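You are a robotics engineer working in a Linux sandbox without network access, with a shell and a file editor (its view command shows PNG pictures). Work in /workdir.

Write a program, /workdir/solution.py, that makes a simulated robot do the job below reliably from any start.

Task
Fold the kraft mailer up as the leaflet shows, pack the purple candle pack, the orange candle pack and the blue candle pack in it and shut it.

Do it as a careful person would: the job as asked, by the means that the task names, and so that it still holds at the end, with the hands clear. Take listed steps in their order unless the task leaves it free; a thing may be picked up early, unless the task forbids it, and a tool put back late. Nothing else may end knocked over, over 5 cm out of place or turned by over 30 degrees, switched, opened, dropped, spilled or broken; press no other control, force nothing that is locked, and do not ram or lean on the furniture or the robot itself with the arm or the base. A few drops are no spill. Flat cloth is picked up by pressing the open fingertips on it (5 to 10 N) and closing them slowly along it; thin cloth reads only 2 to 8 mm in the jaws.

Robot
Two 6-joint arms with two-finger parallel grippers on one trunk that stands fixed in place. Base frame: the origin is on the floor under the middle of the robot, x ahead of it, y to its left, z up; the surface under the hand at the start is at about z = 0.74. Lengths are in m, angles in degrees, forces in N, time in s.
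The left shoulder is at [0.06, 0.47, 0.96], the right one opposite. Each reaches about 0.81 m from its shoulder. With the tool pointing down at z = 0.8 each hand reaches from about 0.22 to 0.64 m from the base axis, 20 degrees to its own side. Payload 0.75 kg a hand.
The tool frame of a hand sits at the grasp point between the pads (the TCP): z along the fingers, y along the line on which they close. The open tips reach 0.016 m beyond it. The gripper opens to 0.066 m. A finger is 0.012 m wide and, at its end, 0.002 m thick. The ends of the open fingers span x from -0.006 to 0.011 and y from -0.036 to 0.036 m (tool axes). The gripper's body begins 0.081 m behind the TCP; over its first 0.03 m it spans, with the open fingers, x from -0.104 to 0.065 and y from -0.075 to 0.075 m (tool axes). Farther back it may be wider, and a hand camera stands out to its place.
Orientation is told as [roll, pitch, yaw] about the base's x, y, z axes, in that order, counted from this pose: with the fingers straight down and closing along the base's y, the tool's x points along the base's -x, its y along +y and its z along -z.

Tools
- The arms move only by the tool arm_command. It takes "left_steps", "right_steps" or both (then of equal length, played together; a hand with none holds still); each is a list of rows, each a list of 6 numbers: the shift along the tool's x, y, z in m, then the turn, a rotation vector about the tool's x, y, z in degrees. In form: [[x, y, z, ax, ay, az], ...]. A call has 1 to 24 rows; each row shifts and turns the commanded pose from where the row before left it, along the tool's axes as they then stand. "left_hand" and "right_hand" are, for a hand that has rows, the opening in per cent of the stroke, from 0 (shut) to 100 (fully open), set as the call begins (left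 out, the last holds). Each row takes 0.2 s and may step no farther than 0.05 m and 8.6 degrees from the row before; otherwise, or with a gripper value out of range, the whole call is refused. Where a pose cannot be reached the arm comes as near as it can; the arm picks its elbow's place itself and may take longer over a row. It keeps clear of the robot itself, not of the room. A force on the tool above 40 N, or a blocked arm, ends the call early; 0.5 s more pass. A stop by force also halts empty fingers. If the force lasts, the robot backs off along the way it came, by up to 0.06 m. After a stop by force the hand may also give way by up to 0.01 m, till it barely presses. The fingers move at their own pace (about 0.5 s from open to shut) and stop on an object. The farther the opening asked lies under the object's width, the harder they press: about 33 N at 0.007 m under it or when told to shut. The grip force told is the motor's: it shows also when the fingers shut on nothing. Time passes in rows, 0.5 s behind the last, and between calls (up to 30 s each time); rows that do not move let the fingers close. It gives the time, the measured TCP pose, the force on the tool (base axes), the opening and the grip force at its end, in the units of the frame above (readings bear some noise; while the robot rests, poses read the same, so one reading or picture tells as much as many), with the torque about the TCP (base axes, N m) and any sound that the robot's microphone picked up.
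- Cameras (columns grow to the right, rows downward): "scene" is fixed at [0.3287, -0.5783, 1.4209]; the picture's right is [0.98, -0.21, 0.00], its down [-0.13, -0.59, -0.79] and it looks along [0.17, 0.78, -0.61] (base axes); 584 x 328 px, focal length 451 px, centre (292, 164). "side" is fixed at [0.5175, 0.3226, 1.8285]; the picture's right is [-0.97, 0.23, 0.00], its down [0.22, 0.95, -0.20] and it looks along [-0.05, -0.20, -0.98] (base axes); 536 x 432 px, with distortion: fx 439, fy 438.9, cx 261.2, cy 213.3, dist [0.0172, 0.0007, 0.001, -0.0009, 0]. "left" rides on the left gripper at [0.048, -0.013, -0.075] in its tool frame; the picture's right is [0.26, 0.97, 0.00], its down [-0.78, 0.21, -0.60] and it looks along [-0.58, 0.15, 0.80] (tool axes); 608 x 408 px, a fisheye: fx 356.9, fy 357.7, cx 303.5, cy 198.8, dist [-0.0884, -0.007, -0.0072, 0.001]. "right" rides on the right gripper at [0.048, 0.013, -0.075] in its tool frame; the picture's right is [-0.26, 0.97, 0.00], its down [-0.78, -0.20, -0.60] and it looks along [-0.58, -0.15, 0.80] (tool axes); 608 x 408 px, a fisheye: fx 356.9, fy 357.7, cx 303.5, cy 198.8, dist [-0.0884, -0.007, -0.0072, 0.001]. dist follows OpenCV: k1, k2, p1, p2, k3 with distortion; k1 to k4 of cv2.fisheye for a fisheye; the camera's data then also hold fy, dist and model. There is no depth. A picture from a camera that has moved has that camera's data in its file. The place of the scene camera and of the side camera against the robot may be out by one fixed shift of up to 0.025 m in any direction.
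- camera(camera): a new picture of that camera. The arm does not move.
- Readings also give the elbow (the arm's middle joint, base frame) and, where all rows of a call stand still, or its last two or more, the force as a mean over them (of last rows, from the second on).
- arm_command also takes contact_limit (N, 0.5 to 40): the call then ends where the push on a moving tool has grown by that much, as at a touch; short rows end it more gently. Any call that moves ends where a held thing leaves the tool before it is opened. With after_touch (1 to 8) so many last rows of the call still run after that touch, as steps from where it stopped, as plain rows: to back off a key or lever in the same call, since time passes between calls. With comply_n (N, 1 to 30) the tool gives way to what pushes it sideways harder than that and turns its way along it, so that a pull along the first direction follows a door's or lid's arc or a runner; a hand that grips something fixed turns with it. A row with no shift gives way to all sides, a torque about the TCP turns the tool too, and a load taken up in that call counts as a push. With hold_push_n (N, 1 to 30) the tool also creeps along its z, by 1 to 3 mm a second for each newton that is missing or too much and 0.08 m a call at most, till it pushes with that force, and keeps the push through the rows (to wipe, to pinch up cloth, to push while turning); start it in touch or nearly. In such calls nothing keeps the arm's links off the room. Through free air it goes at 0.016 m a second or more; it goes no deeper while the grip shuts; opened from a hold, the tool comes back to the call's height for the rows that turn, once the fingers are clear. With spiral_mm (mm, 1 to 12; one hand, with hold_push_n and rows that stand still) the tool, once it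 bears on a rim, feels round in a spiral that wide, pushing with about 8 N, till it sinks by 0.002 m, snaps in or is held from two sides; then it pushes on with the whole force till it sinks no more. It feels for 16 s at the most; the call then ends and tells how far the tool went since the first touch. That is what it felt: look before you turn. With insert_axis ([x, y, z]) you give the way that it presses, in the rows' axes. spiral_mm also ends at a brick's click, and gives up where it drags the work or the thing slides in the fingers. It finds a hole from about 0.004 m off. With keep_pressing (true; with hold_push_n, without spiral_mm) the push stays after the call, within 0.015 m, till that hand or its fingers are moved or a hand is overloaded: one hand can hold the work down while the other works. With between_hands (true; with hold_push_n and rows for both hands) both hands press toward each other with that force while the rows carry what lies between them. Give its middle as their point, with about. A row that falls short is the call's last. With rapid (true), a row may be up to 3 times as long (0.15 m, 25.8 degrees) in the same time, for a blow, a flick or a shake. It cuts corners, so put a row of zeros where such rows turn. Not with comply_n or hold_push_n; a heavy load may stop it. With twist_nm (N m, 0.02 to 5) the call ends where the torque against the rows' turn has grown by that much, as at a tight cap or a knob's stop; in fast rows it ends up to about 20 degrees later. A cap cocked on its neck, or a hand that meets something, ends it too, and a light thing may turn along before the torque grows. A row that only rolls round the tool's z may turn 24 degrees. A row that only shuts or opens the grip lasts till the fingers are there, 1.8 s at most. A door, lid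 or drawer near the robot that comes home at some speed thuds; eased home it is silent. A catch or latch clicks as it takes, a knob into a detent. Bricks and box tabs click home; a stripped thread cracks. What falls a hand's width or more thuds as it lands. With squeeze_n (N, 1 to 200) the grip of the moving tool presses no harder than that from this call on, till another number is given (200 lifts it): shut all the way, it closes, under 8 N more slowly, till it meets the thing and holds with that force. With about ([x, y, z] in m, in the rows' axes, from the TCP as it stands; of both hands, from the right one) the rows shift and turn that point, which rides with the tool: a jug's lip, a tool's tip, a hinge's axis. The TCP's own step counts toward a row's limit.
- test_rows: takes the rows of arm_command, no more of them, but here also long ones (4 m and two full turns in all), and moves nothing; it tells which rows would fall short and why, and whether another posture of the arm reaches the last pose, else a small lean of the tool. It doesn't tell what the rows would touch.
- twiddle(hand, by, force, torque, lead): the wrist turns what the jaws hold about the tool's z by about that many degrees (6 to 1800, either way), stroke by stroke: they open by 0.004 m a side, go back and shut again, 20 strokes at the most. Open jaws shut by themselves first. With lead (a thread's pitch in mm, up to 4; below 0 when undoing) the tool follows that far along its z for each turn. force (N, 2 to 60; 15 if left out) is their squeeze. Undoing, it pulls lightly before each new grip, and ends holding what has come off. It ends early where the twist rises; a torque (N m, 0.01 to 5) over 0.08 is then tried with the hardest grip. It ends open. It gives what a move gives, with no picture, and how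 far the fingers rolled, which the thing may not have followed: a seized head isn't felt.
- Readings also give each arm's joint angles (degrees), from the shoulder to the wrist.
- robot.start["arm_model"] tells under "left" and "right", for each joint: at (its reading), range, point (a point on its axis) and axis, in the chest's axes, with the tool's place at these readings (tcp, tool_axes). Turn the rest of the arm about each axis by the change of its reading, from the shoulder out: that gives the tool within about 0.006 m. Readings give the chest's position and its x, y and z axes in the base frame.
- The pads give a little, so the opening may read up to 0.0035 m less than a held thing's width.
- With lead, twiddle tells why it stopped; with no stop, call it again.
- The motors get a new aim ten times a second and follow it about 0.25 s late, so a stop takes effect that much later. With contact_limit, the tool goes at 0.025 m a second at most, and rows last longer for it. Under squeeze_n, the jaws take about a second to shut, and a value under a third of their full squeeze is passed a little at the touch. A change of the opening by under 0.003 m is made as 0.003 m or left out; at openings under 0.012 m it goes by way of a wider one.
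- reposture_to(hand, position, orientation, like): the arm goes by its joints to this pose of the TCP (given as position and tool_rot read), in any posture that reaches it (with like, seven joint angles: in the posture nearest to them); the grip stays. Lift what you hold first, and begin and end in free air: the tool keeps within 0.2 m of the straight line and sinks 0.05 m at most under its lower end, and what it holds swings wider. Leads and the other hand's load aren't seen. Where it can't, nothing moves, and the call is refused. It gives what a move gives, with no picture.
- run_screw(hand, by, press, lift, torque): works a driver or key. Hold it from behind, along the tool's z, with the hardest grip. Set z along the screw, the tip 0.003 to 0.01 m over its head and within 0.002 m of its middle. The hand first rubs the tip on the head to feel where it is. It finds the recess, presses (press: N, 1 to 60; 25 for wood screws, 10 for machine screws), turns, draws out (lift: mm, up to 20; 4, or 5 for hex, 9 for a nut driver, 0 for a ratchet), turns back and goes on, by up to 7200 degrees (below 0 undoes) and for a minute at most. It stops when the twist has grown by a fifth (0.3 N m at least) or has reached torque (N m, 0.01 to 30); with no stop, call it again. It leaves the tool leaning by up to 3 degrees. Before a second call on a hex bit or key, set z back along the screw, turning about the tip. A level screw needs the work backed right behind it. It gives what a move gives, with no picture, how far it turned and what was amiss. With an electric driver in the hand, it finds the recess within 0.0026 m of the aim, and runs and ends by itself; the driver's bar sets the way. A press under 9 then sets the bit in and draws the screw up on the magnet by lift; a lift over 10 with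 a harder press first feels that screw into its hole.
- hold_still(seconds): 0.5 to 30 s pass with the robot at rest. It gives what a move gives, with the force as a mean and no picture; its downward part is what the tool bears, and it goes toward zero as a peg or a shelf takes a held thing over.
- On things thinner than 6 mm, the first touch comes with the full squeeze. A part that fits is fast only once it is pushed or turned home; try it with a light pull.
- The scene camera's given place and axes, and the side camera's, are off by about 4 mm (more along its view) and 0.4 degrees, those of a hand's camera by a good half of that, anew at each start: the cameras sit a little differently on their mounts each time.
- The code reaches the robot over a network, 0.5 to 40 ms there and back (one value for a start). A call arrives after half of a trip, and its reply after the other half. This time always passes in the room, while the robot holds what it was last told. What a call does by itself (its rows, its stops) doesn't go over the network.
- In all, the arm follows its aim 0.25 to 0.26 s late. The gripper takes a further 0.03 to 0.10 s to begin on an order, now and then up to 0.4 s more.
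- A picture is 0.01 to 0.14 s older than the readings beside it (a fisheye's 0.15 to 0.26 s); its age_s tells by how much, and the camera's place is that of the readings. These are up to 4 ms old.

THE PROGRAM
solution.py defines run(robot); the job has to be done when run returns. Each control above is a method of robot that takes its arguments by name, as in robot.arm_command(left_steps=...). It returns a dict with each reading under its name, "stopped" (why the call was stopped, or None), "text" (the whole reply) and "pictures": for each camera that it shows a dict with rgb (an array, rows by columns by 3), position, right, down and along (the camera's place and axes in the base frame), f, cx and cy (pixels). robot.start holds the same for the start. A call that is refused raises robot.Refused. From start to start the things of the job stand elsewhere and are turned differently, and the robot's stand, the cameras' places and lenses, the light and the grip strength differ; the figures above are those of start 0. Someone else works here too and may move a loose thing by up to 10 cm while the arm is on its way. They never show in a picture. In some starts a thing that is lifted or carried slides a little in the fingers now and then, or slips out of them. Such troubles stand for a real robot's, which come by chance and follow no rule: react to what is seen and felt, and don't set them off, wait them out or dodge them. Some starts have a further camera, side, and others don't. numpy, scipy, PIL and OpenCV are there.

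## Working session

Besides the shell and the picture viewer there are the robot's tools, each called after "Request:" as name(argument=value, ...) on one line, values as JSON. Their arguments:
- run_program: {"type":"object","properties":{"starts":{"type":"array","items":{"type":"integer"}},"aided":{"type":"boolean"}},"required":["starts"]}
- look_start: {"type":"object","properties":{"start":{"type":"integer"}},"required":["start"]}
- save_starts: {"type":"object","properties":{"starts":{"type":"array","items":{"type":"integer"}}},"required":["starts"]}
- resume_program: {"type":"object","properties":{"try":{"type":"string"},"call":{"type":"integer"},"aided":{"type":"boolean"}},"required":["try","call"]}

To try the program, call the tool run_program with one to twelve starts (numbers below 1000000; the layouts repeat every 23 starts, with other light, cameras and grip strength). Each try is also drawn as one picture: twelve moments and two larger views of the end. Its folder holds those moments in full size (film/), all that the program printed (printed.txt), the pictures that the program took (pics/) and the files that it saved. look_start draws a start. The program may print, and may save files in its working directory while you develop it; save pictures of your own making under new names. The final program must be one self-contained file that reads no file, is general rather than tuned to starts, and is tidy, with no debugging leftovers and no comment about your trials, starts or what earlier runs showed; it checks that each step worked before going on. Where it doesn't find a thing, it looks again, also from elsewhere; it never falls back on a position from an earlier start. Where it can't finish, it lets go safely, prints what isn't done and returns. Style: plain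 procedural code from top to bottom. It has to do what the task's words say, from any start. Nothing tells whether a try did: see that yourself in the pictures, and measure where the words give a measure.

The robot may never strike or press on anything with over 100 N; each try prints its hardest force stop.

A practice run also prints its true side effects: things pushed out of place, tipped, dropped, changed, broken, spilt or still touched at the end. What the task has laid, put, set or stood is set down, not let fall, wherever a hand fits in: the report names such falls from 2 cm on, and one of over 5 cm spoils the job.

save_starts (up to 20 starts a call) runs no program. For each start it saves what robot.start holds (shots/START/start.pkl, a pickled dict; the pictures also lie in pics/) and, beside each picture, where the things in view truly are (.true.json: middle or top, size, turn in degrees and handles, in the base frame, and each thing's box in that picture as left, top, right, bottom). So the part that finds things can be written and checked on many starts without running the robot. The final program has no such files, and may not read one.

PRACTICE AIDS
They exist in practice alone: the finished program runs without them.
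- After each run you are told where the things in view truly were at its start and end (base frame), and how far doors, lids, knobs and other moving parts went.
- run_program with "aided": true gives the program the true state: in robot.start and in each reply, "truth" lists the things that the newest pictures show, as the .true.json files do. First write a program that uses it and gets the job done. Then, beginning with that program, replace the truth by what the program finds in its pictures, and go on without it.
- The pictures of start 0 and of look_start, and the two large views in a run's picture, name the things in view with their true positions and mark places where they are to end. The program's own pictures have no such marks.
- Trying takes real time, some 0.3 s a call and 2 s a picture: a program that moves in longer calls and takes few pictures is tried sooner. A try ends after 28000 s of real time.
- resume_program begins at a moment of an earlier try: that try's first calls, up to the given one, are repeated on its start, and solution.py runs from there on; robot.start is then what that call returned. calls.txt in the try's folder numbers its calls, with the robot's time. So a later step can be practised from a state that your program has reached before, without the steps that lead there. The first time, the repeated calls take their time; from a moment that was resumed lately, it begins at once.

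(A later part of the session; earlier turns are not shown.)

```bash
cd /workdir; cat src/c_see.py src/c_tune.py
```

```text
# ---------------------------------------------------------------- seeing
# A shape is a model, its pose and its folds.  It is laid over the pictures and moved till its edges lie on theirs.

def model_of(outlines, thickness):
    """Points along the edges of some panels, and a map of the panels as they lie flat."""
    points, outward, owner, chart = [], [], [], np.zeros((600, 600), np.uint8)
    for i, outline in enumerate(outlines.values()):
        outline = np.array(outline, np.float32)
        cv2.fillPoly(chart, [np.round(outline + 300).astype(np.int32)], i + 1)
        sense = np.sign(cv2.contourArea(outline, True))
        for a, b in zip(outline, np.roll(outline, -1, 0)):
            count = int(np.linalg.norm(b - a) / 5)
            points += [(*(a + (b - a) * (k + 0.5) / count), 0) for k in range(count)]
            outward += [sense * np.cross(unit((*(b - a), 0)), Z)] * count
            owner += [i] * count
    return SimpleNamespace(names=list(outlines), thickness=thickness, chart=chart,
                           points=np.array(points), outward=np.array(outward), owner=np.array(owner))


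MAILER = model_of({name: panel[3] for name, panel in PANELS.items()}, CARD)
RACK = model_of({"base": mirrored([(60, -100), (60, 100)])}, 9.5)
BROWN_STEP, LIGHT_STEP = 0.15, 0.14  # how much colour and brightness change over 2 px at a clear edge
STEADY = np.array([0.6, 0.6, 0.6, 0.12, 0.12, 0.12])  # how far a camera may lie from its calibrated pose


def dot(a, b):
    return (a * b).sum(-1)


def nudge(motion):
    return frame(motion[:3], Rotation.from_rotvec(motion[3:], degrees=True).as_matrix())


def view_of(name, picture):
    """A picture, as maps of brownness and brightness, with what the arms read when it was taken."""
    red, green, blue = np.moveaxis(cv2.GaussianBlur(picture["rgb"].astype(np.float32), (0, 0), 0.7) + 8, 2, 0)
    axes = Rotation.from_matrix(np.array([picture[key] for key in ("right", "down", "along")]).T).as_matrix()
    given = frame(1000 * np.array(picture["position"]), axes)
    return SimpleNamespace(
        name=name, picture=picture, given=invert(pose_read(name)) @ given if name in HANDS else given, slip=np.zeros(6),
        brown=(red - blue) / (red + blue) + (red - green) / (red + green), light=np.log(red + green),
        read={hand: joints(hand) - arms[hand].offset for hand in HANDS}, gaps={hand: gap_of(hand) for hand in HANDS})


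def take_views(names):
    wait(0.5)
    return [view_of(name, job.robot.camera(camera=name)["pictures"][name]) for name in names]


def camera_pose(view):
    carrier = forward(view.name, view.read[view.name] + arms[view.name].offset) if view.name in HANDS else np.eye(4)
    return carrier @ view.given @ nudge(job.mounts[view.name] + view.slip)


def project(picture, points):
    """The pixels of points in the camera's frame.  Those behind it get a place outside the picture."""
    x, y, z = np.moveaxis(points, -1, 0)
    k = picture.get("dist")
    if picture.get("model") == "fisheye":
        radius = np.hypot(x, y) + 1e-9
        angle = np.minimum(np.arctan2(radius, z), 1.25)
        scale = angle * np.polyval([*k[::-1], 1], angle ** 2) / radius
        x, y = x * scale, y * scale
    else:
        x, y = np.clip(np.array([x, y]) / np.maximum(z, 1e-3), -2, 2)
        if k is not None:
            square = x * x + y * y
            scale = np.polyval([k[4], k[1], k[0], 1], square)
            x, y = x * scale + 2 * k[2] * x * y + k[3] * (square + 2 * x * x), y * scale + 2 * k[3] * x * y + k[2] * (square + 2 * y * y)
    return np.stack([picture["f"] * x + picture["cx"], picture.get("fy", picture["f"]) * y + picture["cy"]], -1)


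def sample(image, pixels):
    """An image's values at rows of pixels; not a number outside it."""
    return cv2.remap(image, pixels.astype(np.float32), None, cv2.INTER_LINEAR, borderValue=np.nan)


def behind_robot(view, eye, points):
    """Which points an arm hides from the eye."""
    hidden = np.zeros(len(points), bool)
    for hand in HANDS:
        pose, pivots, axes = arm_links(hand, view.read[hand] + arms[hand].offset)
        low, high = blocks_at(view.gaps[hand], 0)
        margin = 0.5 if hand == view.name else 6
        solids = [(pose, low - margin, high + margin)]
        for a, b, half in ((pivots[2], pivots[3], 42), (pivots[1], pivots[2], 52), (pivots[0] - 130 * Z, pivots[0], 65)):
            solids.append((aim(a, b - a, axes[1]), -np.full((1, 3), half), np.array([[half, half, half + np.linalg.norm(b - a)]])))
        for pose, low, high in solids:
            start = apply(invert(pose), eye)
            way = apply(invert(pose), points)[:, None] - start + 1e-9
            enter, leave = np.sort([(low - start) / way, (high - start) / way], 0)
            hidden |= ((enter.max(2) < np.minimum(leave.min(2), 1)) & (enter.max(2) > 0)).any(1)
    return hidden


def first_hit(model, frames, eye, targets):
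    """The first panel on the line of sight to each target (-1 for none), and how far behind the target it lies."""
    starts = np.einsum("pij,pi->pj", frames[:, :3, :3], eye - frames[:, :3, 3])[:, None]
    ways = (targets - eye) @ frames[:, :3, :3]
    shares = -starts[..., 2] / (ways[..., 2] + 1e-9)
    cells = np.clip(starts[..., :2] + shares[..., None] * ways[..., :2] + 300.5, 0, 599).astype(int)
    hits = (model.chart[cells[..., 1], cells[..., 0]] == 1 + np.arange(len(frames))[:, None]) & (shares > 0)
    shares = np.where(hits, shares, 1e3)
    return np.where(hits.any(0), shares.argmin(0), -1), (shares.min(0) - 1) * np.linalg.norm(targets - eye, axis=1)


def edges_of(shape, eye):
    """The edge points that the eye sees, with the way out of their panel across the line of sight.
    A point is on the rim if nothing of the shape lies behind it."""
    model = shape.model
    frames = np.array([shape.pose @ shift(z=(model.thickness - CARD) / 2) @ panel_frame(name, shape.folds) for name in model.names])
    own = frames[model.owner]
    points = own[:, :3, 3] + np.einsum("nij,nj->ni", own[:, :3, :3], model.points)
    outward, normal = np.einsum("nij,nj->ni", own[:, :3, :3], model.outward), own[:, :3, 2]
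    across = np.cross(np.cross(normal, outward), unit(points - eye))
    length = np.linalg.norm(across, axis=1)
    across *= (np.where(dot(across, outward) < 0, -1, 1) / (length + 1e-9))[:, None]
    contour = points + normal * np.sign(dot(normal, across))[:, None] * model.thickness / 2
    inner, inner_depth = first_hit(model, frames, eye, points - 2 * across)
    outer, outer_depth = first_hit(model, frames, eye, contour + across * (2 + np.linalg.norm(points - eye, axis=1) / 400)[:, None])
    rim = outer < 0
    alike = (np.abs(dot(frames[outer, :3, 2], normal)) > 0.85) & (outer_depth < 25)
    seen = ((inner == model.owner) | (inner_depth > -4)) & (rim | ((outer_depth > -8) & ~alike)) & (length > 0.35)
    return SimpleNamespace(points=np.where(rim[:, None], contour, points)[seen], across=across[seen], rim=rim[seen], owner=model.owner[seen],
                           flat=np.einsum("nji,nj->ni", own[:, :3, :3], np.where(rim[:, None], contour, points) - own[:, :3, 3])[seen],
                           tangent=np.cross(normal, outward)[seen])


def match_edges(shape, view, reach):
    """Looks up to reach mm to both sides of each edge point for the edge in the picture."""
    camera = camera_pose(view)
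    edges = edges_of(shape, camera[:3, 3])
    at, along, out = (project(view.picture, apply(invert(camera), edges.points + way)) for way in (0, edges.tangent, edges.across))
    normal = unit((along - at)[:, ::-1] * (1, -1) + 1e-9)
    scale = dot(out - at, normal)
    normal, scale = normal * np.sign(scale)[:, None], np.abs(scale)
    shares = np.linspace(-1, 1, 11 + 2 * int(reach))
    offsets = np.maximum(2, reach * scale)[:, None] * shares
    inside, outside = (at[:, None] + (offsets + step)[..., None] * normal[:, None] for step in (-1, 1))
    strength = np.where(edges.rim[:, None], (sample(view.brown, inside) - sample(view.brown, outside)) / BROWN_STEP,
                        np.abs(sample(view.light, inside) - sample(view.light, outside)) / LIGHT_STEP)
    usable = ~np.isnan(strength).any(1) & ~behind_robot(view, camera[:3, 3], edges.points + edges.across * min(reach, 4))
    strength, rows = np.nan_to_num(strength), np.arange(len(at))
    peaks = np.zeros_like(strength)
    peaks[:, 1:-1] = strength[:, 1:-1] * (strength[:, 1:-1] >= np.maximum(strength[:, 2:], strength[:, :-2]))
    best = np.argmax(np.tanh(1.5 * peaks) * (1 - 0.5 * shares ** 2), 1).clip(1, len(shares) - 2)
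    before, top, after = (strength[rows, best + step] for step in (-1, 0, 1))
    offset = offsets[rows, best] + (offsets[:, 1] - offsets[:, 0]) * np.clip((after - before) / (4 * top - 2 * after - 2 * before + 1e-9), -0.5, 0.5)
    found = dict(vars(edges), normal=normal, line=dot(at, normal) + offset, miss=offset / (scale + 1e-9),
                 clear=np.clip(2.5 * peaks[rows, best] - 0.6, 0, 1), noise=np.hypot(0.6, scale * np.where(edges.rim, 0.8, 2)), scale=scale)
    view.edges = SimpleNamespace(**{key: values[usable] for key, values in found.items()})


def carried_by(fold):
    return [name for name in PANELS if name == fold or (PANELS[name][0] == fold)] + [
        name for child in PANELS if PANELS[child][0] == fold for name in carried_by(child)]


def edge_equations(shape, view, index):
    """How far (px) the matched edges lie from the shape's, and how that changes with each unknown."""
    edges, camera, model = view.edges, camera_pose(view), shape.model
    frames = np.array([shift(z=(model.thickness - CARD) / 2) @ panel_frame(name, shape.folds) for name in model.names])
    local = frames[edges.owner, :3, 3] + np.einsum("nij,nj->ni", frames[edges.owner, :3, :3], edges.flat)
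    points = apply(shape.pose, local)
    seen = apply(invert(camera), points)
    at = dot(project(view.picture, seen), edges.normal)
    in_camera = np.column_stack([dot(project(view.picture, seen + 0.1 * axis), edges.normal) - at for axis in (X, Y, Z)]) / 0.1
    in_room = in_camera @ camera[:3, :3].T
    in_shape = in_room @ shape.pose[:3, :3]
    slopes = {"pose": np.column_stack([in_shape[:, :2], np.radians(np.cross(local, in_shape)[:, 2])])}
    slopes["slip", index] = slopes["mount", view.name] = -np.hstack([in_camera, np.radians(np.cross(seen, in_camera))])
    for name, pose in zip(model.names[1:], frames[1:]):
        hinge, axis = apply(pose, PANELS[name][1]), pose[:3, :3] @ np.cross(PANELS[name][2], Z)
        carried = np.isin(edges.owner, [model.names.index(panel) for panel in carried_by(name)])
        slopes[name] = np.radians(np.cross(local - hinge, in_shape) @ axis * carried)[:, None]
    if view.name in HANDS:
        _, pivots, axes = arm_links(view.name, view.read[view.name] + arms[view.name].offset)
        slopes["arm", view.name] = -np.radians(dot(np.cross(points[:, None] - pivots, in_room[:, None]), axes))
    return edges.line - at, slopes


def improve(shape, views, spread, moved, tolerance):
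    """One step of a robust least-squares fit.  Spread tells how far each unknown may be off, and moved how far it has gone.
    Returns how well each is known."""
    sizes = np.cumsum([0] + [len(values) for values in spread.values()])
    weight = np.concatenate(list(spread.values())) ** -2.0
    misses, rows, noise, width, clear = [], [], [], [], []
    for index, view in enumerate(views):
        miss, slopes = edge_equations(shape, view, index)
        misses.append(miss)
        rows.append(np.hstack([slopes.get(key, np.zeros((len(miss), len(values)))) for key, values in spread.items()]))
        noise.append(view.edges.noise)
        width.append(np.maximum(view.edges.noise, tolerance * view.edges.scale))
        clear.append(view.edges.clear * np.where(view.edges.rim, 1, 0.4))
    misses, rows, noise, width, clear = map(np.concatenate, (misses, rows, noise, width, clear))
    gone = np.concatenate([moved.setdefault(key, np.zeros(len(values))) for key, values in spread.items()])
    step = np.zeros(len(gone))
    for softening in (4, 3, 2, 1.5, 1, 1):
        weighted = rows.T * clear / (2 * width) ** 2 / (1 + ((misses - rows @ step) / width / softening) ** 2) ** 2
        normal_matrix = weighted @ rows + np.diag(weight)
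        step = np.linalg.solve(normal_matrix, weighted @ misses - weight * gone)
    for key, part in zip(spread, np.split(step, sizes[1:-1])):
        moved[key] += part
        if key == "pose":
            shape.pose = shape.pose @ frame((*part[:2], 0), spin(Z, part[2]))
        elif key in PANELS:
            shape.folds[key] += part[0]
        elif key[0] == "slip":
            views[key[1]].slip += part
        elif key[0] == "mount":
            job.mounts[key[1]] += part
        else:
            arms[key[1]].offset += part
    return dict(zip(spread, np.split(np.sqrt(np.diag(np.linalg.inv(normal_matrix))), sizes[1:-1])))


def fit(shape, views, spread, reaches, slip=STEADY):
    """Moves the unknowns till the edges agree, looking less far for them each time."""
    spread = {key: np.atleast_1d(values).astype(float) for key, values in spread.items()}
    spread.update({("slip", index): slip for index in range(len(views))})
    moved = {("slip", index): view.slip.copy() for index, view in enumerate(views)}
    for reach in reaches:
        for view in views:
            match_edges(shape, view, reach)
        doubt = improve(shape, views, spread, moved, reach / 4)
    return doubt


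def agreement(shape, views):
    """How many points of the shape's rim the pictures bear out, and their share of those in view."""
    borne = []
    for view in views:
        match_edges(shape, view, 2.5)
        borne += list(view.edges.clear[view.edges.rim] > 0.3)
    return sum(borne), sum(borne) / max(1, len(borne))


def search(shape, views, span, turns, stride, eye=None):
    """Tries the shape all over a square and at some turns, and leaves it where it is brown and its surroundings are not."""
    steps = np.arange(-span, span + 1, stride)
    shifts = np.array(list(product(steps, steps, (0,))), np.float32)
    middle = apply(shape.pose, mailer_points(shape.folds)[1:].mean(0) * (shape.model is MAILER)) * (1, 1, 0)
    scores = np.zeros((len(turns), len(shifts)))
    for view in views:
        camera = camera_pose(view)
        edges = edges_of(shape, camera[:3, 3] if eye is None else eye)
        some = np.flatnonzero(edges.rim)[::max(1, edges.rim.sum() // 70)]
        probes = np.vstack([edges.points[some] + side * stride * edges.across[some] for side in (-1, 1)])
        for score, angle in zip(scores, turns if len(some) else ()):
            seen = apply(invert(camera) @ turn(Z, angle, middle), probes) + (shifts @ camera[:3, :3])[:, None]
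            inside, outside = np.split(sample(view.brown, project(view.picture, seen.astype(np.float32))), 2, axis=1)
            score += np.nan_to_num(np.clip(inside - outside, -0.2, 0.2)).sum(1)
    angle, place = np.unravel_index(scores.argmax(), scores.shape)
    shape.pose = frame(shifts[place]) @ turn(Z, turns[angle], middle) @ shape.pose


def support(shape, views):
    """Edges of the shape that the pictures show count for it, and those that they don't count against it."""
    total = 0
    for view in views:
        match_edges(shape, view, 3)
        edges = view.edges
        total += ((edges.clear - 0.5) * np.where(edges.rim, 1, 0.5)).sum() * min(1, np.median(np.r_[edges.scale, 1]))
    return total


def scan(shape, views, fold, low, high):
    """Tries a fold at the angles that it may have, and leaves it at the likeliest."""
    expected, scores = shape.folds[fold], {}
    for angle in (expected, *np.arange(low, high + 1, 5.0)):
        shape.folds[fold] = angle
        if mailer_points(shape.folds)[:, 2].min() > -4:
            scores[angle] = support(shape, views) - 3 * abs(angle - expected) / (high - low)
    shape.folds[fold] = max(scores, key=scores.get, default=expected)


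# ---------------------------------------------------------------- calibrating
# The flat blank is the pattern by which the joints' offsets and the cameras' true places are found.

FINGER_CORNERS = np.array([[6.3, 34.1, 0], [6.3, -34.1, 0]])
FLAT = dict.fromkeys(PANELS, 0.0)


def fixed_cameras():
    return [name for name in job.mounts if name not in HANDS]


def looking(eye, target, roll):
    """The hand's pose that has its camera at eye, and the target in the clear part of the picture."""
    return aim(eye, np.subtract(target, eye), Y) @ turn(Z, roll) @ turn(Y, 24) @ shift(-46, 0, 93)


def view_postures(hand, eyes, target, rolls=range(0, 360, 45)):
    """The postures in which the hand sees a target from one of some places."""
    points = surroundings()
    return [q for eye, roll in product(eyes, rolls) for q in postures(hand, looking(eye, target, roll))
            if joint_room(q) > 12 and room_around(hand, q, OPEN, points) > 25]


def match_blank(view, pose, span):
    """Finds the blank in one picture, whose camera may be far from where it is thought to be.  Returns its pose, or None."""
    blank = SimpleNamespace(model=MAILER, pose=pose, folds=FLAT)
    search(blank, [view], span, range(0, 360, 6) if span > 100 else range(-12, 13, 3), 14, pose[:3, 3] + 5000 * Z)
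    fit(blank, [view], {"pose": (15, 15, 5)}, (16, 10, 6, 4, 3), np.repeat([10, 3 if view.name in HANDS else 0.4], 3))
    count, share = agreement(blank, [view])
    view.slip[:] = 0
    return blank.pose if count > 90 and share > 0.7 else None


def find_blank():
    """Looks for the blank with every camera, and from other places if none sees it."""
    for eye in (None, (330, 330, 1080), (330, 60, 1080), (480, 200, 1080)):
        if eye is not None:
            for q in view_postures("left", [eye], (430, 180, TABLE))[:1]:
                travel("left", q, OPEN)
        for name in ("left", *fixed_cameras()):
            pose = match_blank(take_views([name])[0], on_table(400, 90, 0), 250)
            if pose is not None:
                return pose
    raise Trouble("the blank is not to be seen")


def seat_camera(views):
    """Shifts a hand's camera on its mount till the open fingertips are where its pictures show them."""
    view = views[0]
    light = cv2.resize(np.exp(np.percentile([each.light for each in views], 75, axis=0)), None, fx=3, fy=3)
    found = []
    for corner in FINGER_CORNERS:
        pixel, beyond = project(view.picture, apply(invert(view.given), [corner, corner + (1, -0.009 * corner[1], 0.3)]))
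        origin = (3 * pixel).astype(int) - 75
        patch = light[origin[1]:origin[1] + 150, origin[0]:origin[0] + 150]
        dark = np.argwhere(patch < np.percentile(patch, (3, 70)).mean())[:, ::-1]
        found.append((origin + dark[np.argmax(dark @ (beyond - pixel))] - 1) / 3)

    def misses(motion):
        return np.r_[(project(view.picture, apply(invert(view.given), FINGER_CORNERS) - motion) - found).ravel(), motion / 4]

    job.mounts[view.name][:3] = least_squares(misses, np.zeros(3)).x


def tour(hand, count):
    """Pictures of the blank from postures that differ as much as can be."""
    side = 1 if hand == "left" else -1
    middle = apply(job.box, (0, 50, 0))
    eyes = [(x, middle[1] + side * y, z) for x, y, z in product((290, 400, 510), (-70, 70, 200), (980, 1050))]
    choices = np.array(view_postures(hand, eyes, middle))
    novelty, views = 1000 - np.abs(choices - arms[hand].goal).max(1), []
    for _ in range(2 * count):
        q = choices[novelty.argmax()]
        novelty = np.minimum(novelty, np.linalg.norm((choices - q) * (4, 3, 3, 0.6, 1, 0.4), axis=1))
        try:
            travel(hand, q, OPEN)
        except Trouble:
            continue
        views += [view for view in take_views([hand]) if match_blank(view, job.box, 56) is not None]
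        if len(views) == count:
            break
    park(hand)
    return views


def solve_calibration(views):
    """Finds the joints' offsets, the cameras' places and the blank's pose that agree with all the pictures."""
    blank = SimpleNamespace(model=MAILER, pose=job.box, folds=FLAT)
    spread = {"pose": np.array([30, 30, 8.0]), **{("mount", name): np.repeat([15, 0.5], 3) for name in fixed_cameras()}}
    for hand in HANDS:
        seat_camera([view for view in views if view.name == hand])
        spread["arm", hand], spread["mount", hand] = np.array([1.5, 1, 1, 3, 2.5, 2.5]), np.array([0.6, 0.6, 1, 0.25, 0.25, 0.25])
    spread.update({("slip", index): STEADY for index in range(len(views))})
    moved = {}
    for tolerance in (40, 15, 5, 2, 1, 1):
        improve(blank, views, spread, moved, tolerance)
    job.box = blank.pose
    return max(np.abs(view.slip / STEADY).max() for view in views)


def calibrate():
    """Calibrates from a tour of each hand, and starts again if the blank was moved meanwhile."""
    for hand in HANDS:
        reposture(hand, arms[hand].goal)
    for _ in range(3):
        job.box = find_blank()
        park("right")
        views = tour("left", 8) + tour("right", 8)
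        views += [view for view in take_views(fixed_cameras()) if match_blank(view, job.box, 56) is not None]
        if min(sum(view.name == hand for view in views) for hand in HANDS) >= 5 and solve_calibration(views) < 3:
            for hand in HANDS:
                restart(hand)
                reposture(hand, arms[hand].goal)
            return
        for values in (*job.mounts.values(), *(arm.offset for arm in arms.values())):
            values[:] = 0
    raise Trouble("the arms and cameras cannot be calibrated")


# ---------------------------------------------------------------- keeping track of things

# places for the cameras of hands that only watch, from the middle of the mailer
VANTAGES = {"left": ((-20, 200, 290), (-70, 90, 320), (50, 130, 320)), "right": ((-40, -270, 280), (-70, -200, 320), (30, -330, 260))}
RACK_POINTS = np.array([(x, y, 9.5) for x, y in product(range(-60, 61, 10), range(-100, 101, 10))]
                       + list(product(range(-44, 45, 11), range(-72, 73, 16), (35, 60, 87))))
SLOTS = (-64, 0, 64)


def watch(hand, eyes, target):
    """Takes a hand to the first of some places from which it can see a target."""
    for eye in eyes:
        for q in sorted(view_postures(hand, [eye], target), key=lambda q: np.abs(q - arms[hand].goal).max() + 60 * (q[4] * arms[hand].goal[4] < 0)):
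            if np.abs(q - arms[hand].goal).max() < 3:
                return
            try:
                return travel(hand, q, OPEN)
            except Trouble:
                continue
    raise Trouble(f"the {hand} hand finds no place to look from")


def park(hand, choice=0):
    """Takes a hand out of the way, to where it sees the mailer."""
    watch(hand, job.box[:3, 3] + np.roll(VANTAGES[hand], -choice, 0), job.box[:3, 3] + 40 * Z)


def locate_mailer(views, doubts):
    """Updates the mailer's pose and the folds in doubt, each within its range of angles.  Tells whether the pictures fit."""
    loose = {name: 2.5 for name, angle in job.folds.items() if angle}
    stayed, moved = (SimpleNamespace(model=MAILER, pose=job.box, folds=dict(job.folds)) for _ in range(2))
    search(moved, views, 120, range(-30, 31, 5), 10)
    scores = []
    for shape in (stayed, moved):
        fit(shape, views, {"pose": (10, 10, 4)}, (12, 8, 5))
        scores.append(agreement(shape, views)[0])
    mailer = moved if scores[1] > 1.1 * scores[0] + 10 else stayed
    for fold, (low, high) in doubts.items():
        scan(mailer, views, fold, low, high)
    fit(mailer, views, {"pose": (5, 5, 2), **loose, **dict.fromkeys(doubts, 6)}, (6, 4, 3))
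    count, share = agreement(mailer, views)
    if count < 50 or share < 0.65:
        return False
    job.box = mailer.pose
    job.folds.update({fold: mailer.folds[fold] for fold in doubts})
    return True


def cameras_on_mailer():
    return fixed_cameras() + ["left"] + ["right"] * (not job.pinned and arms["right"].load is None)


def look(doubts={}):
    """Finds the mailer's pose and the folds in doubt, from more than one place if need be."""
    views = []
    for choice in range(3):
        park("left", choice)
        if not job.pinned:
            park("right", choice)
        views += take_views(cameras_on_mailer())
        if locate_mailer(views, doubts):
            return
    raise Trouble("the mailer does not look as it should")


def blot_mailer(view):
    """Takes the mailer out of a picture."""
    for name in PANELS:
        pose = invert(camera_pose(view)) @ job.box @ panel_frame(name, job.folds)
        hull = cv2.convexHull(project(view.picture, apply(pose, SAMPLES[name])).astype(np.int32))
        cv2.fillConvexPoly(view.brown, hull, np.nan)
        cv2.polylines(view.brown, [hull], True, np.nan, 5)


def locate_rack(views, pose, span):
    rack = SimpleNamespace(model=RACK, pose=pose, folds={})
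    for view in views:
        blot_mailer(view)
    search(rack, views, span, range(-90, 90, 5), 7, pose[:3, 3] + 5000 * Z)
    fit(rack, views, {"pose": (15, 15, 5)}, (10, 6, 4, 3))
    return rack


def find_rack():
    """Looks for the rack from afar, and then from straight above, where no pack hides its edges."""
    for x, y in ((380, -190), (330, -330), (470, -80)):
        watch("right", [(x - 40, y - 30, 1080), (x - 70, y - 60, 1050)], (x, y, TABLE))
        rack = locate_rack(take_views(fixed_cameras() + ["right"]), on_table(x, y, 0), 230)
        middle = rack.pose[:3, 3]
        watch("right", [middle + (0, 0, 300), middle + (-25, -25, 290), middle + (-60, -60, 290)], middle)
        views = take_views(["right"])
        rack = locate_rack(views, rack.pose, 110)
        count, share = agreement(rack, views)
        if count > 70 and share > 0.8:
            job.rack, job.obstacles = rack.pose, apply(rack.pose, RACK_POINTS)
            return views[0]
    raise Trouble("the rack is not to be seen")


def station(usual, clear):
    """The place at which to work: the usual one (x, y, yaw), or one toward the other if the rack is in the way."""
    rack, points = cKDTree(job.obstacles[:, :2]), mailer_points(job.folds)
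    places = [on_table(*place) for place in np.linspace(usual, clear, 4)]
    return max(places, key=lambda place: min(12, rack.query(apply(place, points[points[:, 2] < 90])[:, :2])[0].min()))
```

```bash
cd /workdir; cat src/d_fold.py
```

```text
# ---------------------------------------------------------------- working on the card
# The left hand works while the right one pins the mailer down.  A piece of work is a list of stages in the
# mailer's frame.  Once the mailer is turned round, that frame is mirrored, so the side worked on is always "left".

EAR, WING = "left front ear", "left wing"
FRONT_PLACE = (412, 238, -107), (403, 252, -107)
WING_PLACE = (350, 235, -104), (350, 245, -104)
BACK_PLACE = (398, 240, -94), (378, 258, -98)
PACK_PLACE = (376, 112, -88), (368, 150, -84)
SHUT_PLACE = (405, 160, -94), (405, 175, -94)
WALL_OF = {EAR: "front", WING: "back"}
ROLL = ("left outer", "left top", "left inner")


def in_room(pose, box=None):
    pose = (job.box if box is None else box) @ pose
    return pose @ np.diag([1, np.sign(np.linalg.det(pose)), 1, 1])


def stage(pose, gap=0, push=(0, 0, 0), folds=None, touch=()):
    """A hand's pose, its opening and push (N), the folds at that time, and the panels that its tips may touch."""
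    return SimpleNamespace(pose=pose, gap=gap, push=np.array(push, float), folds={**job.folds, **(folds or {})}, touch=touch)


def clearance(at):
    """How far the hand stays from the table and the card at a stage."""
    room = min(hand_clearance(at.pose, at.gap, mailer_points(at.folds, at.touch)), hand_corners(at.pose, at.gap, 40)[:, 2].min() + 4)
    for name in at.touch:
        room = min(room, hand_clearance(at.pose, at.gap, apply(panel_frame(name, at.folds), SAMPLES[name]), 30) + 6)
    return room


def best_option(hand, options, plan, least):
    """The stages of the option that leaves the hand and the arm most room, and the posture to begin them in."""
    best, chosen = least, None
    for option in options:
        stages = plan(*option)
        room = 8
        for at in stages:
            room = room if room <= best else min(room, clearance(at))
        if room > best:
            play_room, q, _ = best_posture(hand, [in_room(at.pose) for at in stages], (False,))
            note_option(option, room, play_room)
            if q is not None and min(room, play_room) > best:
                best, chosen = min(room, play_room), (stages, q)
    if chosen is None:
        raise Trouble(f"the {hand} hand finds no room to work")
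    return chosen


def still_there():
    """Looks at the mailer once more when a hand has arrived, and tells whether it is still about where it was."""
    before = job.box
    if not locate_mailer(take_views(cameras_on_mailer()), {}):
        raise Trouble("the mailer is not where it was")
    return steps_between(before, job.box, 10, 4) < 1


def choose(hand, options, plan, least=-5):
    """Takes the hand to the first stage of the best option.  Returns its stages."""
    options = list(options)
    for _ in range(3):
        stages, q = best_option(hand, options, plan, least)
        travel(hand, q, stages[0].gap)
        if still_there():
            break
    return stages


def play(hand, stages, pace=15.0, squeeze=FULL_SQUEEZE):
    for gap, group in groupby(stages, lambda at: at.gap):
        group = list(group)
        move(hand, [in_room(at.pose) for at in group], pace, gap, squeeze, [job.box[:3, :3] @ at.push for at in group])


def fingertip(place, tilt, toward, roll, normal=None):
    """Shut fingers that lean by tilt toward an azimuth.  At roll 0 they close in the plane in which they lean,
    at 270 the camera is underneath.  With a normal, they touch a face at place."""
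    pose = aim(place, leaning(tilt, toward), spin(Z, toward) @ (-cos(tilt), 0, sin(tilt))) @ turn(Z, roll)
    if normal is not None:
        pose[:3, 3] += normal * (np.abs(normal @ pose[:3, :2]) @ (5, 2))
    return pose


def backed(pose, distance):
    return pose @ shift(z=-distance)


def withdraw(hand, distance=50, up=0):
    raised = shift(z=up) @ goal_of(hand)
    move(hand, [raised, backed(raised, distance)])


def rest_of(bend):
    """Where a fold springs back to after it was held at an angle."""
    return 0.63 * (bend - 10)


def unpin():
    if job.pinned:
        job.pinned = False
        if arms["right"].clamping:
            press("right", 0)
            grip("right", 30)
        withdraw("right", 60, 12)


def pin(x, y, force=27):
    """Presses the mailer on the table with the right fingertips."""
    unpin()
    lying = [name for name in PANELS if panel_frame(name, job.folds)[2, 2] > 0.98]

    def plan(tilt, toward):
        way = job.box[:3, :3].T @ (cos(toward), sin(toward), 0)
        spot = fingertip((x, y, CARD), tilt, np.degrees(np.arctan2(way[1], way[0])), 270, Z)
        return [stage(pose, touch=lying) for pose in (backed(shift(z=12) @ spot, 40), shift(z=12) @ spot, shift(z=-1) @ spot)]

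    stages = choose("right", product((44, 36, 51, 58), (-113, -100, -126, -87)), plan)
    job.pinned, arms["right"].clamping = True, False
    play("right", stages[1:], 12)
    press("right", force)
    say("pin", "right")


def clamp_front(places=(20, 30), force=28):
    """Holds the mailer down by its front wall with the right hand, from over the finished side."""
    def plan(x, tilt):
        spot = fingertip((x, -WALL_HINGE - 1.5, 44 + max(0, x - 40) / 4), tilt, 0, 270)
        return [stage(pose, 30) for pose in (backed(shift(z=40) @ spot, 20), shift(z=40) @ spot, spot)]

    stages = choose("right", product(places, (50, 44, 56, 38)), plan)
    job.pinned = arms["right"].clamping = True
    play("right", stages[1:], 12)
    if grip("right", 0) < 0.8:
        raise Trouble("the fingers missed the front wall")
    reposture("right", joints("right"))
    press("right", force)
    say("clamp", "right")


def brace(force):
    """Lets the right hand lean against a push that the left one is about to give."""
    arm = arms["right"]
    drive("right", [arm.goal] * 3, pushes=np.linspace(arm.push, arm.push * Z - force * job.box[:3, 0], 4)[1:])


def drag_blank(by, askew):
    """Slides the flat blank under the fingertips.  It follows about half of the way, and turns if pulled off its middle."""
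    middle, aside = apply(job.box, (0, 58, CARD - 1)), np.cross(Z, unit(by))
    for lever, ahead, share in ((140, -0.25, 1), (110, -0.25, 1), (110, 0, 0.8), (80, -0.3, 0.7), (40, 0.2, 0.5), (0, -0.25, 0.5)):
        start = aim(middle + lever * np.clip(askew / 12, -1, 1) * aside + ahead * by, -Z, aside)
        end = frame(share * by) @ start
        if best_posture("left", [shift(z=30) @ start, start, end])[0] > 0 and np.linalg.norm(end[:2, 3] - SHOULDER["left"][:2]) < 570:
            break
    roll = reach("left", [shift(z=30) @ start, start, end], 30)
    if not still_there():
        return
    move("left", [start @ roll], 10)
    press("left", 12)
    move("left", [end @ roll], 35, pushes=[arms["left"].push])
    withdraw("left", 50, 12)
    job.box = frame(0.5 * share * by) @ job.box


def raise_edge(hinge_x, edge_x, y, push=11, top=62):
    """Lifts a flap off the table: one open fingertip pushes on its edge and carries it round its fold."""
    hinge, gap = np.array([hinge_x, y, 0.0]), 28

    def ray(angle):
        return np.array([-cos(angle), 0, sin(angle)])

    def at(radius, angle, z=0, force=(0, 0, 0), turned=None):
        tilt = 14 - 0.7 * (angle if turned is None else turned)
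        along, up = np.array([sin(tilt), 0, -cos(tilt)]), np.array([cos(tilt), 0, sin(tilt)])
        return stage(aim(hinge + radius * ray(angle) + z * Z + up * gap / 2, along, up) @ roll, gap, force)

    def fingertip_at():
        return min((apply(invert(job.box) @ pose_of("left"), side * gap / 2 * Y) - hinge for side in (1, -1)), key=lambda tip: tip[0])

    radius, roll = hinge_x - edge_x, np.eye(4)
    outline = [at(radius + 8, 0, 35), at(radius + 8, 0), at(radius, top / 2), at(radius, top), at(radius + 20, 20, 40)]
    roll = reach("left", [in_room(step.pose) for step in outline], gap)
    if not still_there():
        raise Trouble("the blank has moved")
    play("left", [at(radius + 8, 0, 8)], 12)
    settle("left")
    play("left", [at(radius + 8, 0, -1)], 5)
    press("left", 6)
    brace(4)
    down = arms["left"].push[2]
    play("left", [at(radius + r, 0, -1, ((push - 1.2 * down) * share, 0, down))
                  for r, share in zip(np.linspace(6, -4, 6), (0.4, 0.6, 0.8, 1, 1, 1))]
         + [at(radius - 4, 0, -1, (push - 1.2 * down * share, 0, down * share)) for share in (0.75, 0.5, 0.25, 0)])
    say("in", "left")
    radius = -fingertip_at()[0] - 1
    play("left", [at(radius, angle, 0, -push * ray(angle)) for angle in [0, 1, 2, 4, 7, 10, *np.linspace(14, top, 9)]])
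    say("arc", "left")
    lag = np.clip(top - np.degrees(np.arctan2(fingertip_at()[2], -fingertip_at()[0])), 0, 16)
    play("left", [at(radius, top + part * lag, 0, -push * ray(top), top) for part in (0.5, 1)])
    say("arc", "left")
    wait(2)
    play("left", [at(radius + r, top * part, 0, -push * share * ray(top * part))
                  for r, part, share in ((0, 0.85, 1), (0, 0.7, 0.8), (0, 0.55, 0.6), (2, 0.5, 0.3), (8, 0.45, 0), (14, 0.45, 0))]
         + [at(radius + 20, 20, 40)])
    brace(0)


# where the fingers pinch a raised flap, in the flap's own frame
PINCHES = {WING: aim((-132, 172, 0), (sin(78), -cos(78), 0), Z), EAR: aim((-131, -87, 0), (sin(68), cos(68), 0), Z)}


def pinch_pose(flap, wall, angle, box=None):
    return in_room(panel_frame(flap, {WALL_OF[flap]: wall, flap: angle}) @ PINCHES[flap], box)


def way_to_pinch(flap, angle):
    """The poses by which the fingers slide onto a flap that stands at an angle, and lift it further."""
    entry = pinch_pose(flap, 0, angle)
    entry = turn(job.box[:3, 1], 39 - angle, entry[:3, 3]) @ entry
    return [backed(entry, 32), entry, pinch_pose(flap, 0, 52)]


def take_flap(flap, later):
    """Pinches a raised flap, and takes the blank by it to the first of the later poses."""
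    roll = reach("left", way_to_pinch(flap, job.folds[flap]) + later, 28)
    if not still_there():
        raise Trouble("the blank has moved")
    way = way_to_pinch(flap, job.folds[flap])
    move("left", [way[1] @ roll], 12)
    say("entered", "left")
    if grip("left", 0) < 0.8:
        raise Trouble(f"the fingers missed the {flap}")
    move("left", [way[2] @ roll, later[0] @ roll], 20)
    job.folds[flap] = 52


def swing_flap(flap, steps, pace):
    """Takes the pinched flap and its wall through pairs of angles."""
    grasp, poses = invert(job.box @ panel_frame(flap, job.folds)) @ goal_of("left"), []
    for job.folds[WALL_OF[flap]], job.folds[flap] in steps:
        poses.append(job.box @ panel_frame(flap, job.folds) @ grasp)
    move("left", poses, pace)


FRONT_SWING = ((0, 52), (25, 52), (52, 45), (75, 30), (95, 15), (75, 30), (52, 27))
BACK_SWING = ((0, 52), (15, 50), (30, 45), (50, 35), (70, 20), (95, 8), (112, 0), (128, -8), (144, -18), (160, -28))


def front_swing():
    return ([pinch_pose(EAR, wall, ear, station(*FRONT_PLACE)) for wall, ear in FRONT_SWING]
            + [pinch_pose(EAR, *FRONT_SWING[-1], station(*WING_PLACE))])


def swing_front_wall():
    """Takes the blank to its place by the raised ear, swings the front wall up, and takes the blank on."""
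    take_flap(EAR, front_swing())
    job.box = station(*FRONT_PLACE)
    pin(140, 0)
    swing_flap(EAR, FRONT_SWING[1:5], 15)
    wait(5)
    snap("scene", "swung")
    swing_flap(EAR, FRONT_SWING[5:], 15)
    unpin()
    move("left", [station(*WING_PLACE) @ invert(job.box) @ goal_of("left")], 20)
    job.box = station(*WING_PLACE)
    grip("left", 24)
    withdraw("left", 45)


def swing_back_wall():
    """Takes the blank to its place by the raised wing and swings the back wall over, with the lid in line."""
    take_flap(WING, [pinch_pose(WING, wall, wing, station(*BACK_PLACE)) for wall, wing in BACK_SWING])
    job.box = station(*BACK_PLACE)
    pin(168, 0)
    swing_flap(WING, BACK_SWING[1:], 20)
    wait(9)
    snap("scene", "swung")
    swing_flap(WING, ((144, -22), (128, -14), (112, -4), (98, 10), (88, 10), (86, 0)), 20)
    grip("left", 30)
    withdraw("left")


def wall_face(end, angle, x, height):
    """A place on the outer face of the front or back wall, and the face's normal."""
    pose = panel_frame(end, {end: angle})
    return apply(pose, (x, ENDS[end] * (WALL_HINGE + height), -CARD / 2)), -pose[:3, 2]


def crease_wall(end, x, options, force=19, bend=146):
    """Pushes a wall far over and holds it down, so that it springs back to upright."""
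    e, now = ENDS[end], job.folds[end]

    def plan(first_tilt, last_tilt, toward, roll):
        def at(angle, strain, away=0):
            place, normal = wall_face(end, angle, x, 55)
            push = -0.11 * strain * normal - e * Y * np.interp(angle, (50, 80), (4, 0)) * (not away) - Z * strain / 25
            if angle < 65 and end == "front":
                place, normal = wall_face(end, angle, x, 65)[0] + (0, 5, -9), -Y
            pose = fingertip(place + e * away * Y, np.interp(angle, (now, bend), (first_tilt, last_tilt)), toward, roll, normal)
            return stage(pose, 0, push, {end: now if away else angle}, () if away else (end,))

        near = at(now, 0, 14)
        down = [at(angle, angle - max(now, rest_of(angle))) for angle in np.linspace(now, bend, 16)]
        up = [at(angle, max(0, angle - 88)) for angle in np.linspace(bend, 84, 9)]
        return [stage(backed(near.pose, 40)), near] + down + up + [stage(at(84, 0, 14).pose, folds={end: 84})]

    stages = choose("left", options, plan)
    play("left", stages[1:18], 10)
    press("left", force)
    say("creased", "left")
    wait(9)
    snap("scene", "held")
    play("left", stages[17:], 10)
    withdraw("left", 60)
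    job.folds.update({end: 88, f"left {end} ear": -12, f"right {end} ear": -10})


def ear_face(end, angle, radius, height):
    """A place on the outer face of an ear, and the face's normal."""
    pose = panel_frame(f"left {end} ear", {**job.folds, f"left {end} ear": angle})
    return apply(pose, (-EAR_HINGE - radius, ENDS[end] * (WALL_HINGE + height), -CARD / 2)), -pose[:3, 2]


def sweep_back_ear(bend=172):
    """Sweeps the ear into the mailer from behind and holds it there, so that it springs back to square."""
    name = "left back ear"
    now = job.folds[name]

    def plan(tilt, toward):
        def at(angle, strain=0):
            place, normal = ear_face("back", angle, 35, 17)
            pose = fingertip(place, tilt, np.interp(angle, (40, bend), (185, toward)), 270, normal)
            return stage(pose, 0, -0.05 * strain * normal, {name: max(angle, now)}, (name,))

        near = shift(y=14) @ at(now - 10).pose
        inward = [at(angle, max(0, angle - max(now, rest_of(angle)))) for angle in np.linspace(now - 10, bend, 15)]
        outward = [at(angle, max(0, angle - rest_of(bend))) for angle in np.linspace(bend, rest_of(bend) - 14, 7)]
        return [stage(backed(near, 45)), stage(backed(near, 20)), stage(near)] + inward + outward

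    stages = choose("left", product((50, 46, 54), (212, 204, 196)), plan, -12)
    play("left", stages[1:18])
    say("ear", "left")
    wait(7)
    snap("left", "held")
    play("left", stages[18:])
    withdraw("left")
    job.folds.update({name: 90, "back": job.folds["back"] - 10})


def pinch_front_ear():
    """Sweeps the ear in with one finger and pinches it against its wall, which the other finger keeps upright."""
    now = job.folds[EAR]

    def plan(tilt, toward, side):
        def at(place, gap, finger, angle):
            pose = aim(place, leaning(tilt, toward), side * Y) @ shift(y=-side * finger * gap / 2)
            return stage(pose, gap, folds={EAR: max(angle, now)}, touch=(EAR, "front"))

        def sweeping(angle):
            place, normal = ear_face("front", angle, 30, 30)
            return at(place + normal * np.interp(angle, (0, 90, 150), (8, 8, 3)), 54, 1, angle)

        def holding(wall, gap, angle):
            return at(wall_face("front", wall, -70, np.interp(gap, (7, 44), (38, 48)))[0], gap, -1, angle)

        near = shift(y=-8) @ sweeping(now - 10).pose
        return ([stage(backed(near, 45), 54), stage(near, 54)] + [sweeping(angle) for angle in np.linspace(now - 10, 122, 10)]
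                + [at(holding(88, 7, 178).pose[:3, 3], gap, 0, angle) for gap, angle in ((54, 132), (7, 178))]
                + [holding(wall, 44, 95) for wall in (80, 95, 84)])

    stages = choose("left", product((12, 6, 20), (225, 270, 180), (1, -1)), plan)
    play("left", stages[1:14])
    wait(3)
    say("ear", "left")
    snap("left", "held")
    play("left", stages[14:], 5)
    withdraw("left")
    job.folds.update({EAR: 95, "front": 88})


def right_wall(end, to=96):
    """Pushes a wall that has sagged outward back to upright."""
    now = job.folds[end]

    def plan(x, tilt, toward, roll):
        def at(angle, push=0):
            place, normal = wall_face(end, angle, x, 48)
            return stage(fingertip(place, tilt, toward, roll, normal), 0, -push * normal, {end: max(angle, now)}, (end,))

        return [stage(backed(at(now - 14).pose, 45)), at(now - 14), at(to, 1), at(now - 10)]

    options = {"back": product((-80,), (52, 58), (146, 136, 156), (270, 90)),
               "front": product((-30,), (24, 14, 34), (-125, -110, -140), (270,))}
    stages = choose("left", options[end], plan)
    play("left", stages[1:2])
    play("left", stages[2:3], 5)
    say("nudge", "left")
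    snap("scene", "nudged")
    play("left", stages[3:], 8)
    withdraw("left")
    job.folds[end] = 88


def side_pose(tip, tilt, gap, finger, lean):
    """The hand over the side, tilted outward and leaning away from the lid, with its inner (1) or outer (-1) tip at a place."""
    along, up = np.array([sin(tilt), 0, -cos(tilt)]), np.array([cos(tilt), 0, sin(tilt)])
    pose = aim(np.array(tip) - finger * up * gap / 2, along, -up)
    return turn(X, lean + tilt / 11, pose[:3, 3]) @ pose


def roll_side(radius=28, inward=-12, rise=5):
    """Gets under the side while the right hand tips the mailer up.  Stands the side up, rolls it over the ears by
    a push close to its top, straddles it and squeezes it shut."""
    def plan(y, lean, roll):
        def at(x, z, tilt, gap, finger, folds, push=(0, 0, 0), dy=0):
            pose = side_pose((x, y + dy, z), tilt, gap, finger, lean) @ turn(Z, roll)
            return stage(pose, gap, push, dict(zip(ROLL, folds)), ROLL)

        under = [at(x, z, 48, 0, 1, (17, 0, 0)) for x, z in ((-258, 40), (-256, 9), (-224, 9))]
        up = [at(x, z, tilt, gap, 1, (outer, 0, 0)) for x, z, tilt, gap, outer in (
            (-219, 16, 48, 0, 19), (-207, 42, 48, 0, 31), (-186, 70, 48, 0, 45), (-160, 89, 50, 0, 60),
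            (-133, 70 + radius, 54, 30, 75), (-107, 66.5 + radius, 54, 56, 90))]
        over = [at(-OUTER_HINGE + radius * sin(angle), 66.5 + radius * cos(angle), 54, 56, 1, (90, angle, 0), (force * cos(angle), 0, -force * sin(angle)))
                for angle, force in ((10, 3), (25, 6), (45, 6), (70, 6), (95, 6))]
        astride = [at(-OUTER_HINGE - CARD / 2 + min(0, 0.77 * tilt + 4), z, tilt, gap, -1, (90, top, inner), (0, 0, -force), dy)
                   for tilt, gap, dy, z, top, inner, force in (
            (42, 48, 0, 24, 92, 20, 8), (30, 42, 0, 24, 92, 40, 6), (18, 38, 2, 22, 92, 50, 2), (6, 36, 4, 21, 92, 55, 0),
            (inward / 2, 36, 6, 21, 92, 60, 0), (inward, 36, 8, 21, 92, 60, 0), (inward, 0, 8, 21 + rise, 92, 60, 0))]
        astride[-1].pose = shift(x=4.5 - 0.2 * inward) @ astride[-1].pose
        return under + up + over + astride + [at(-100, z, 0, 0, 0, (90, 80, 100), (0, 0, -force), 8) for z, force in ((21, 6), (16, 14))]

    stages = choose("left", [(-22, 18, 0), (-22, 14, 0), (-14, 6, 180), (-14, 12, 180)], plan, -14)
    play("left", stages[1:2], 10)
    press("right", 0)
    held = goal_of("right")
    move("right", [job.box @ turn(Y, 4, OUTER_HINGE * X) @ turn(X, -14, WALL_HINGE * Y) @ invert(job.box) @ held], 8)
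    play("left", stages[2:4], 8)
    move("right", [held], 8)
    press("right", 28)
    play("left", stages[4:9], 12)
    brace(4)
    for a, b in ((9, 14), (14, 16)):
        play("left", stages[a:b], 5)
        say("over", "left", 1 if abs(wrap(yaw_of(stages[0].pose))) < 90 else -1)
        snap("scene", "over")
    brace(0)
    for a, b in ((16, 20),):
        play("left", stages[a:b], 12)
        snap("scene", "straddled")
    play("left", stages[20:21], 4)
    wait(1)
    say("shut", "left")
    snap("left", "shut")
    grip("left", 0, 9)
    reposture("left", joints("left"))
    play("left", stages[21:], 5, 9)
    say("dragged", "left")
    snap("left", "dragged")
    grip("left", 30)
    withdraw("left", 80)
    job.folds.update(dict.fromkeys((*ROLL, "left front ear", "left back ear"), 90))


def press_side(force=18):
    """Presses the top of the side down with the flank of the fingers, so that its tabs click into their slots."""
    def plan(y, tilt, toward):
        def at(z):
            return stage(fingertip((-95.5, y, z), tilt, toward, 270) @ shift(x=-10.6, z=20), touch=ROLL)

        return [stage(backed(at(90).pose, 30)), at(90), at(76), at(69)]

    stages = choose("left", product((-16, -8), (44, 50), (200, 190, 180)), plan)
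    play("left", stages[1:3], 10)
    play("left", stages[3:], 3)
    press("left", force)
    say("pressed", "left")
    play("left", stages[2::-1], 10)
    job.folds.update(dict.fromkeys(ENDS, 88))


def carry_mailer(places):
    """Slides the mailer through some places by its finished side."""
    watch("right", [places[-1][:3, 3] + (x, -370, 280) for x in (-40, 20)], places[-1][:3, 3])
    for lean, roll in ((6, 180), (12, 180), (16, 0)):
        grasp = side_pose((-100, -16, 40), 0, 0, 0, lean) @ turn(Z, roll)
        poses = [in_room(backed(grasp, 60))] + [in_room(grasp, box) for box in [job.box] + places]
        if best_posture("left", poses, (False,))[0] > 0:
            break
    reach("left", poses, 34, (False,))
    if not still_there():
        raise Trouble("the mailer has moved")
    move("left", [in_room(grasp)], 15)
    if grip("left", 0) < 4:
        raise Trouble("the fingers missed the side")
    say("carrying", "left")
    move("left", poses[2:], 22)
    job.box = places[-1]
    grip("left", 34)
    withdraw("left", 60)


def turn_round(*places):
    """Turns the mailer by half a turn through some places, and mirrors its frame."""
    mirror = np.diag([np.sign(np.linalg.det(job.box)), 1, 1, 1])
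    carry_mailer([on_table(*place) @ mirror for place in places])
    job.box = job.box @ np.diag([-1, 1, 1, 1])
    job.folds = {name: job.folds[name.replace("left", "right") if "left" in name else name.replace("right", "left")] for name in PANELS}


TURN_AWAY = ((390, 290, -85), (400, 295, -60), (415, 295, -30), (425, 280, 0), (420, 245, 30), (405, 200, 58), (385, 165, 85))
TURN_BACK = ((400, 190, 110), (410, 210, 145), (420, 215, 180), (420, 210, 215), (410, 195, 240), (400, 180, 265))
```

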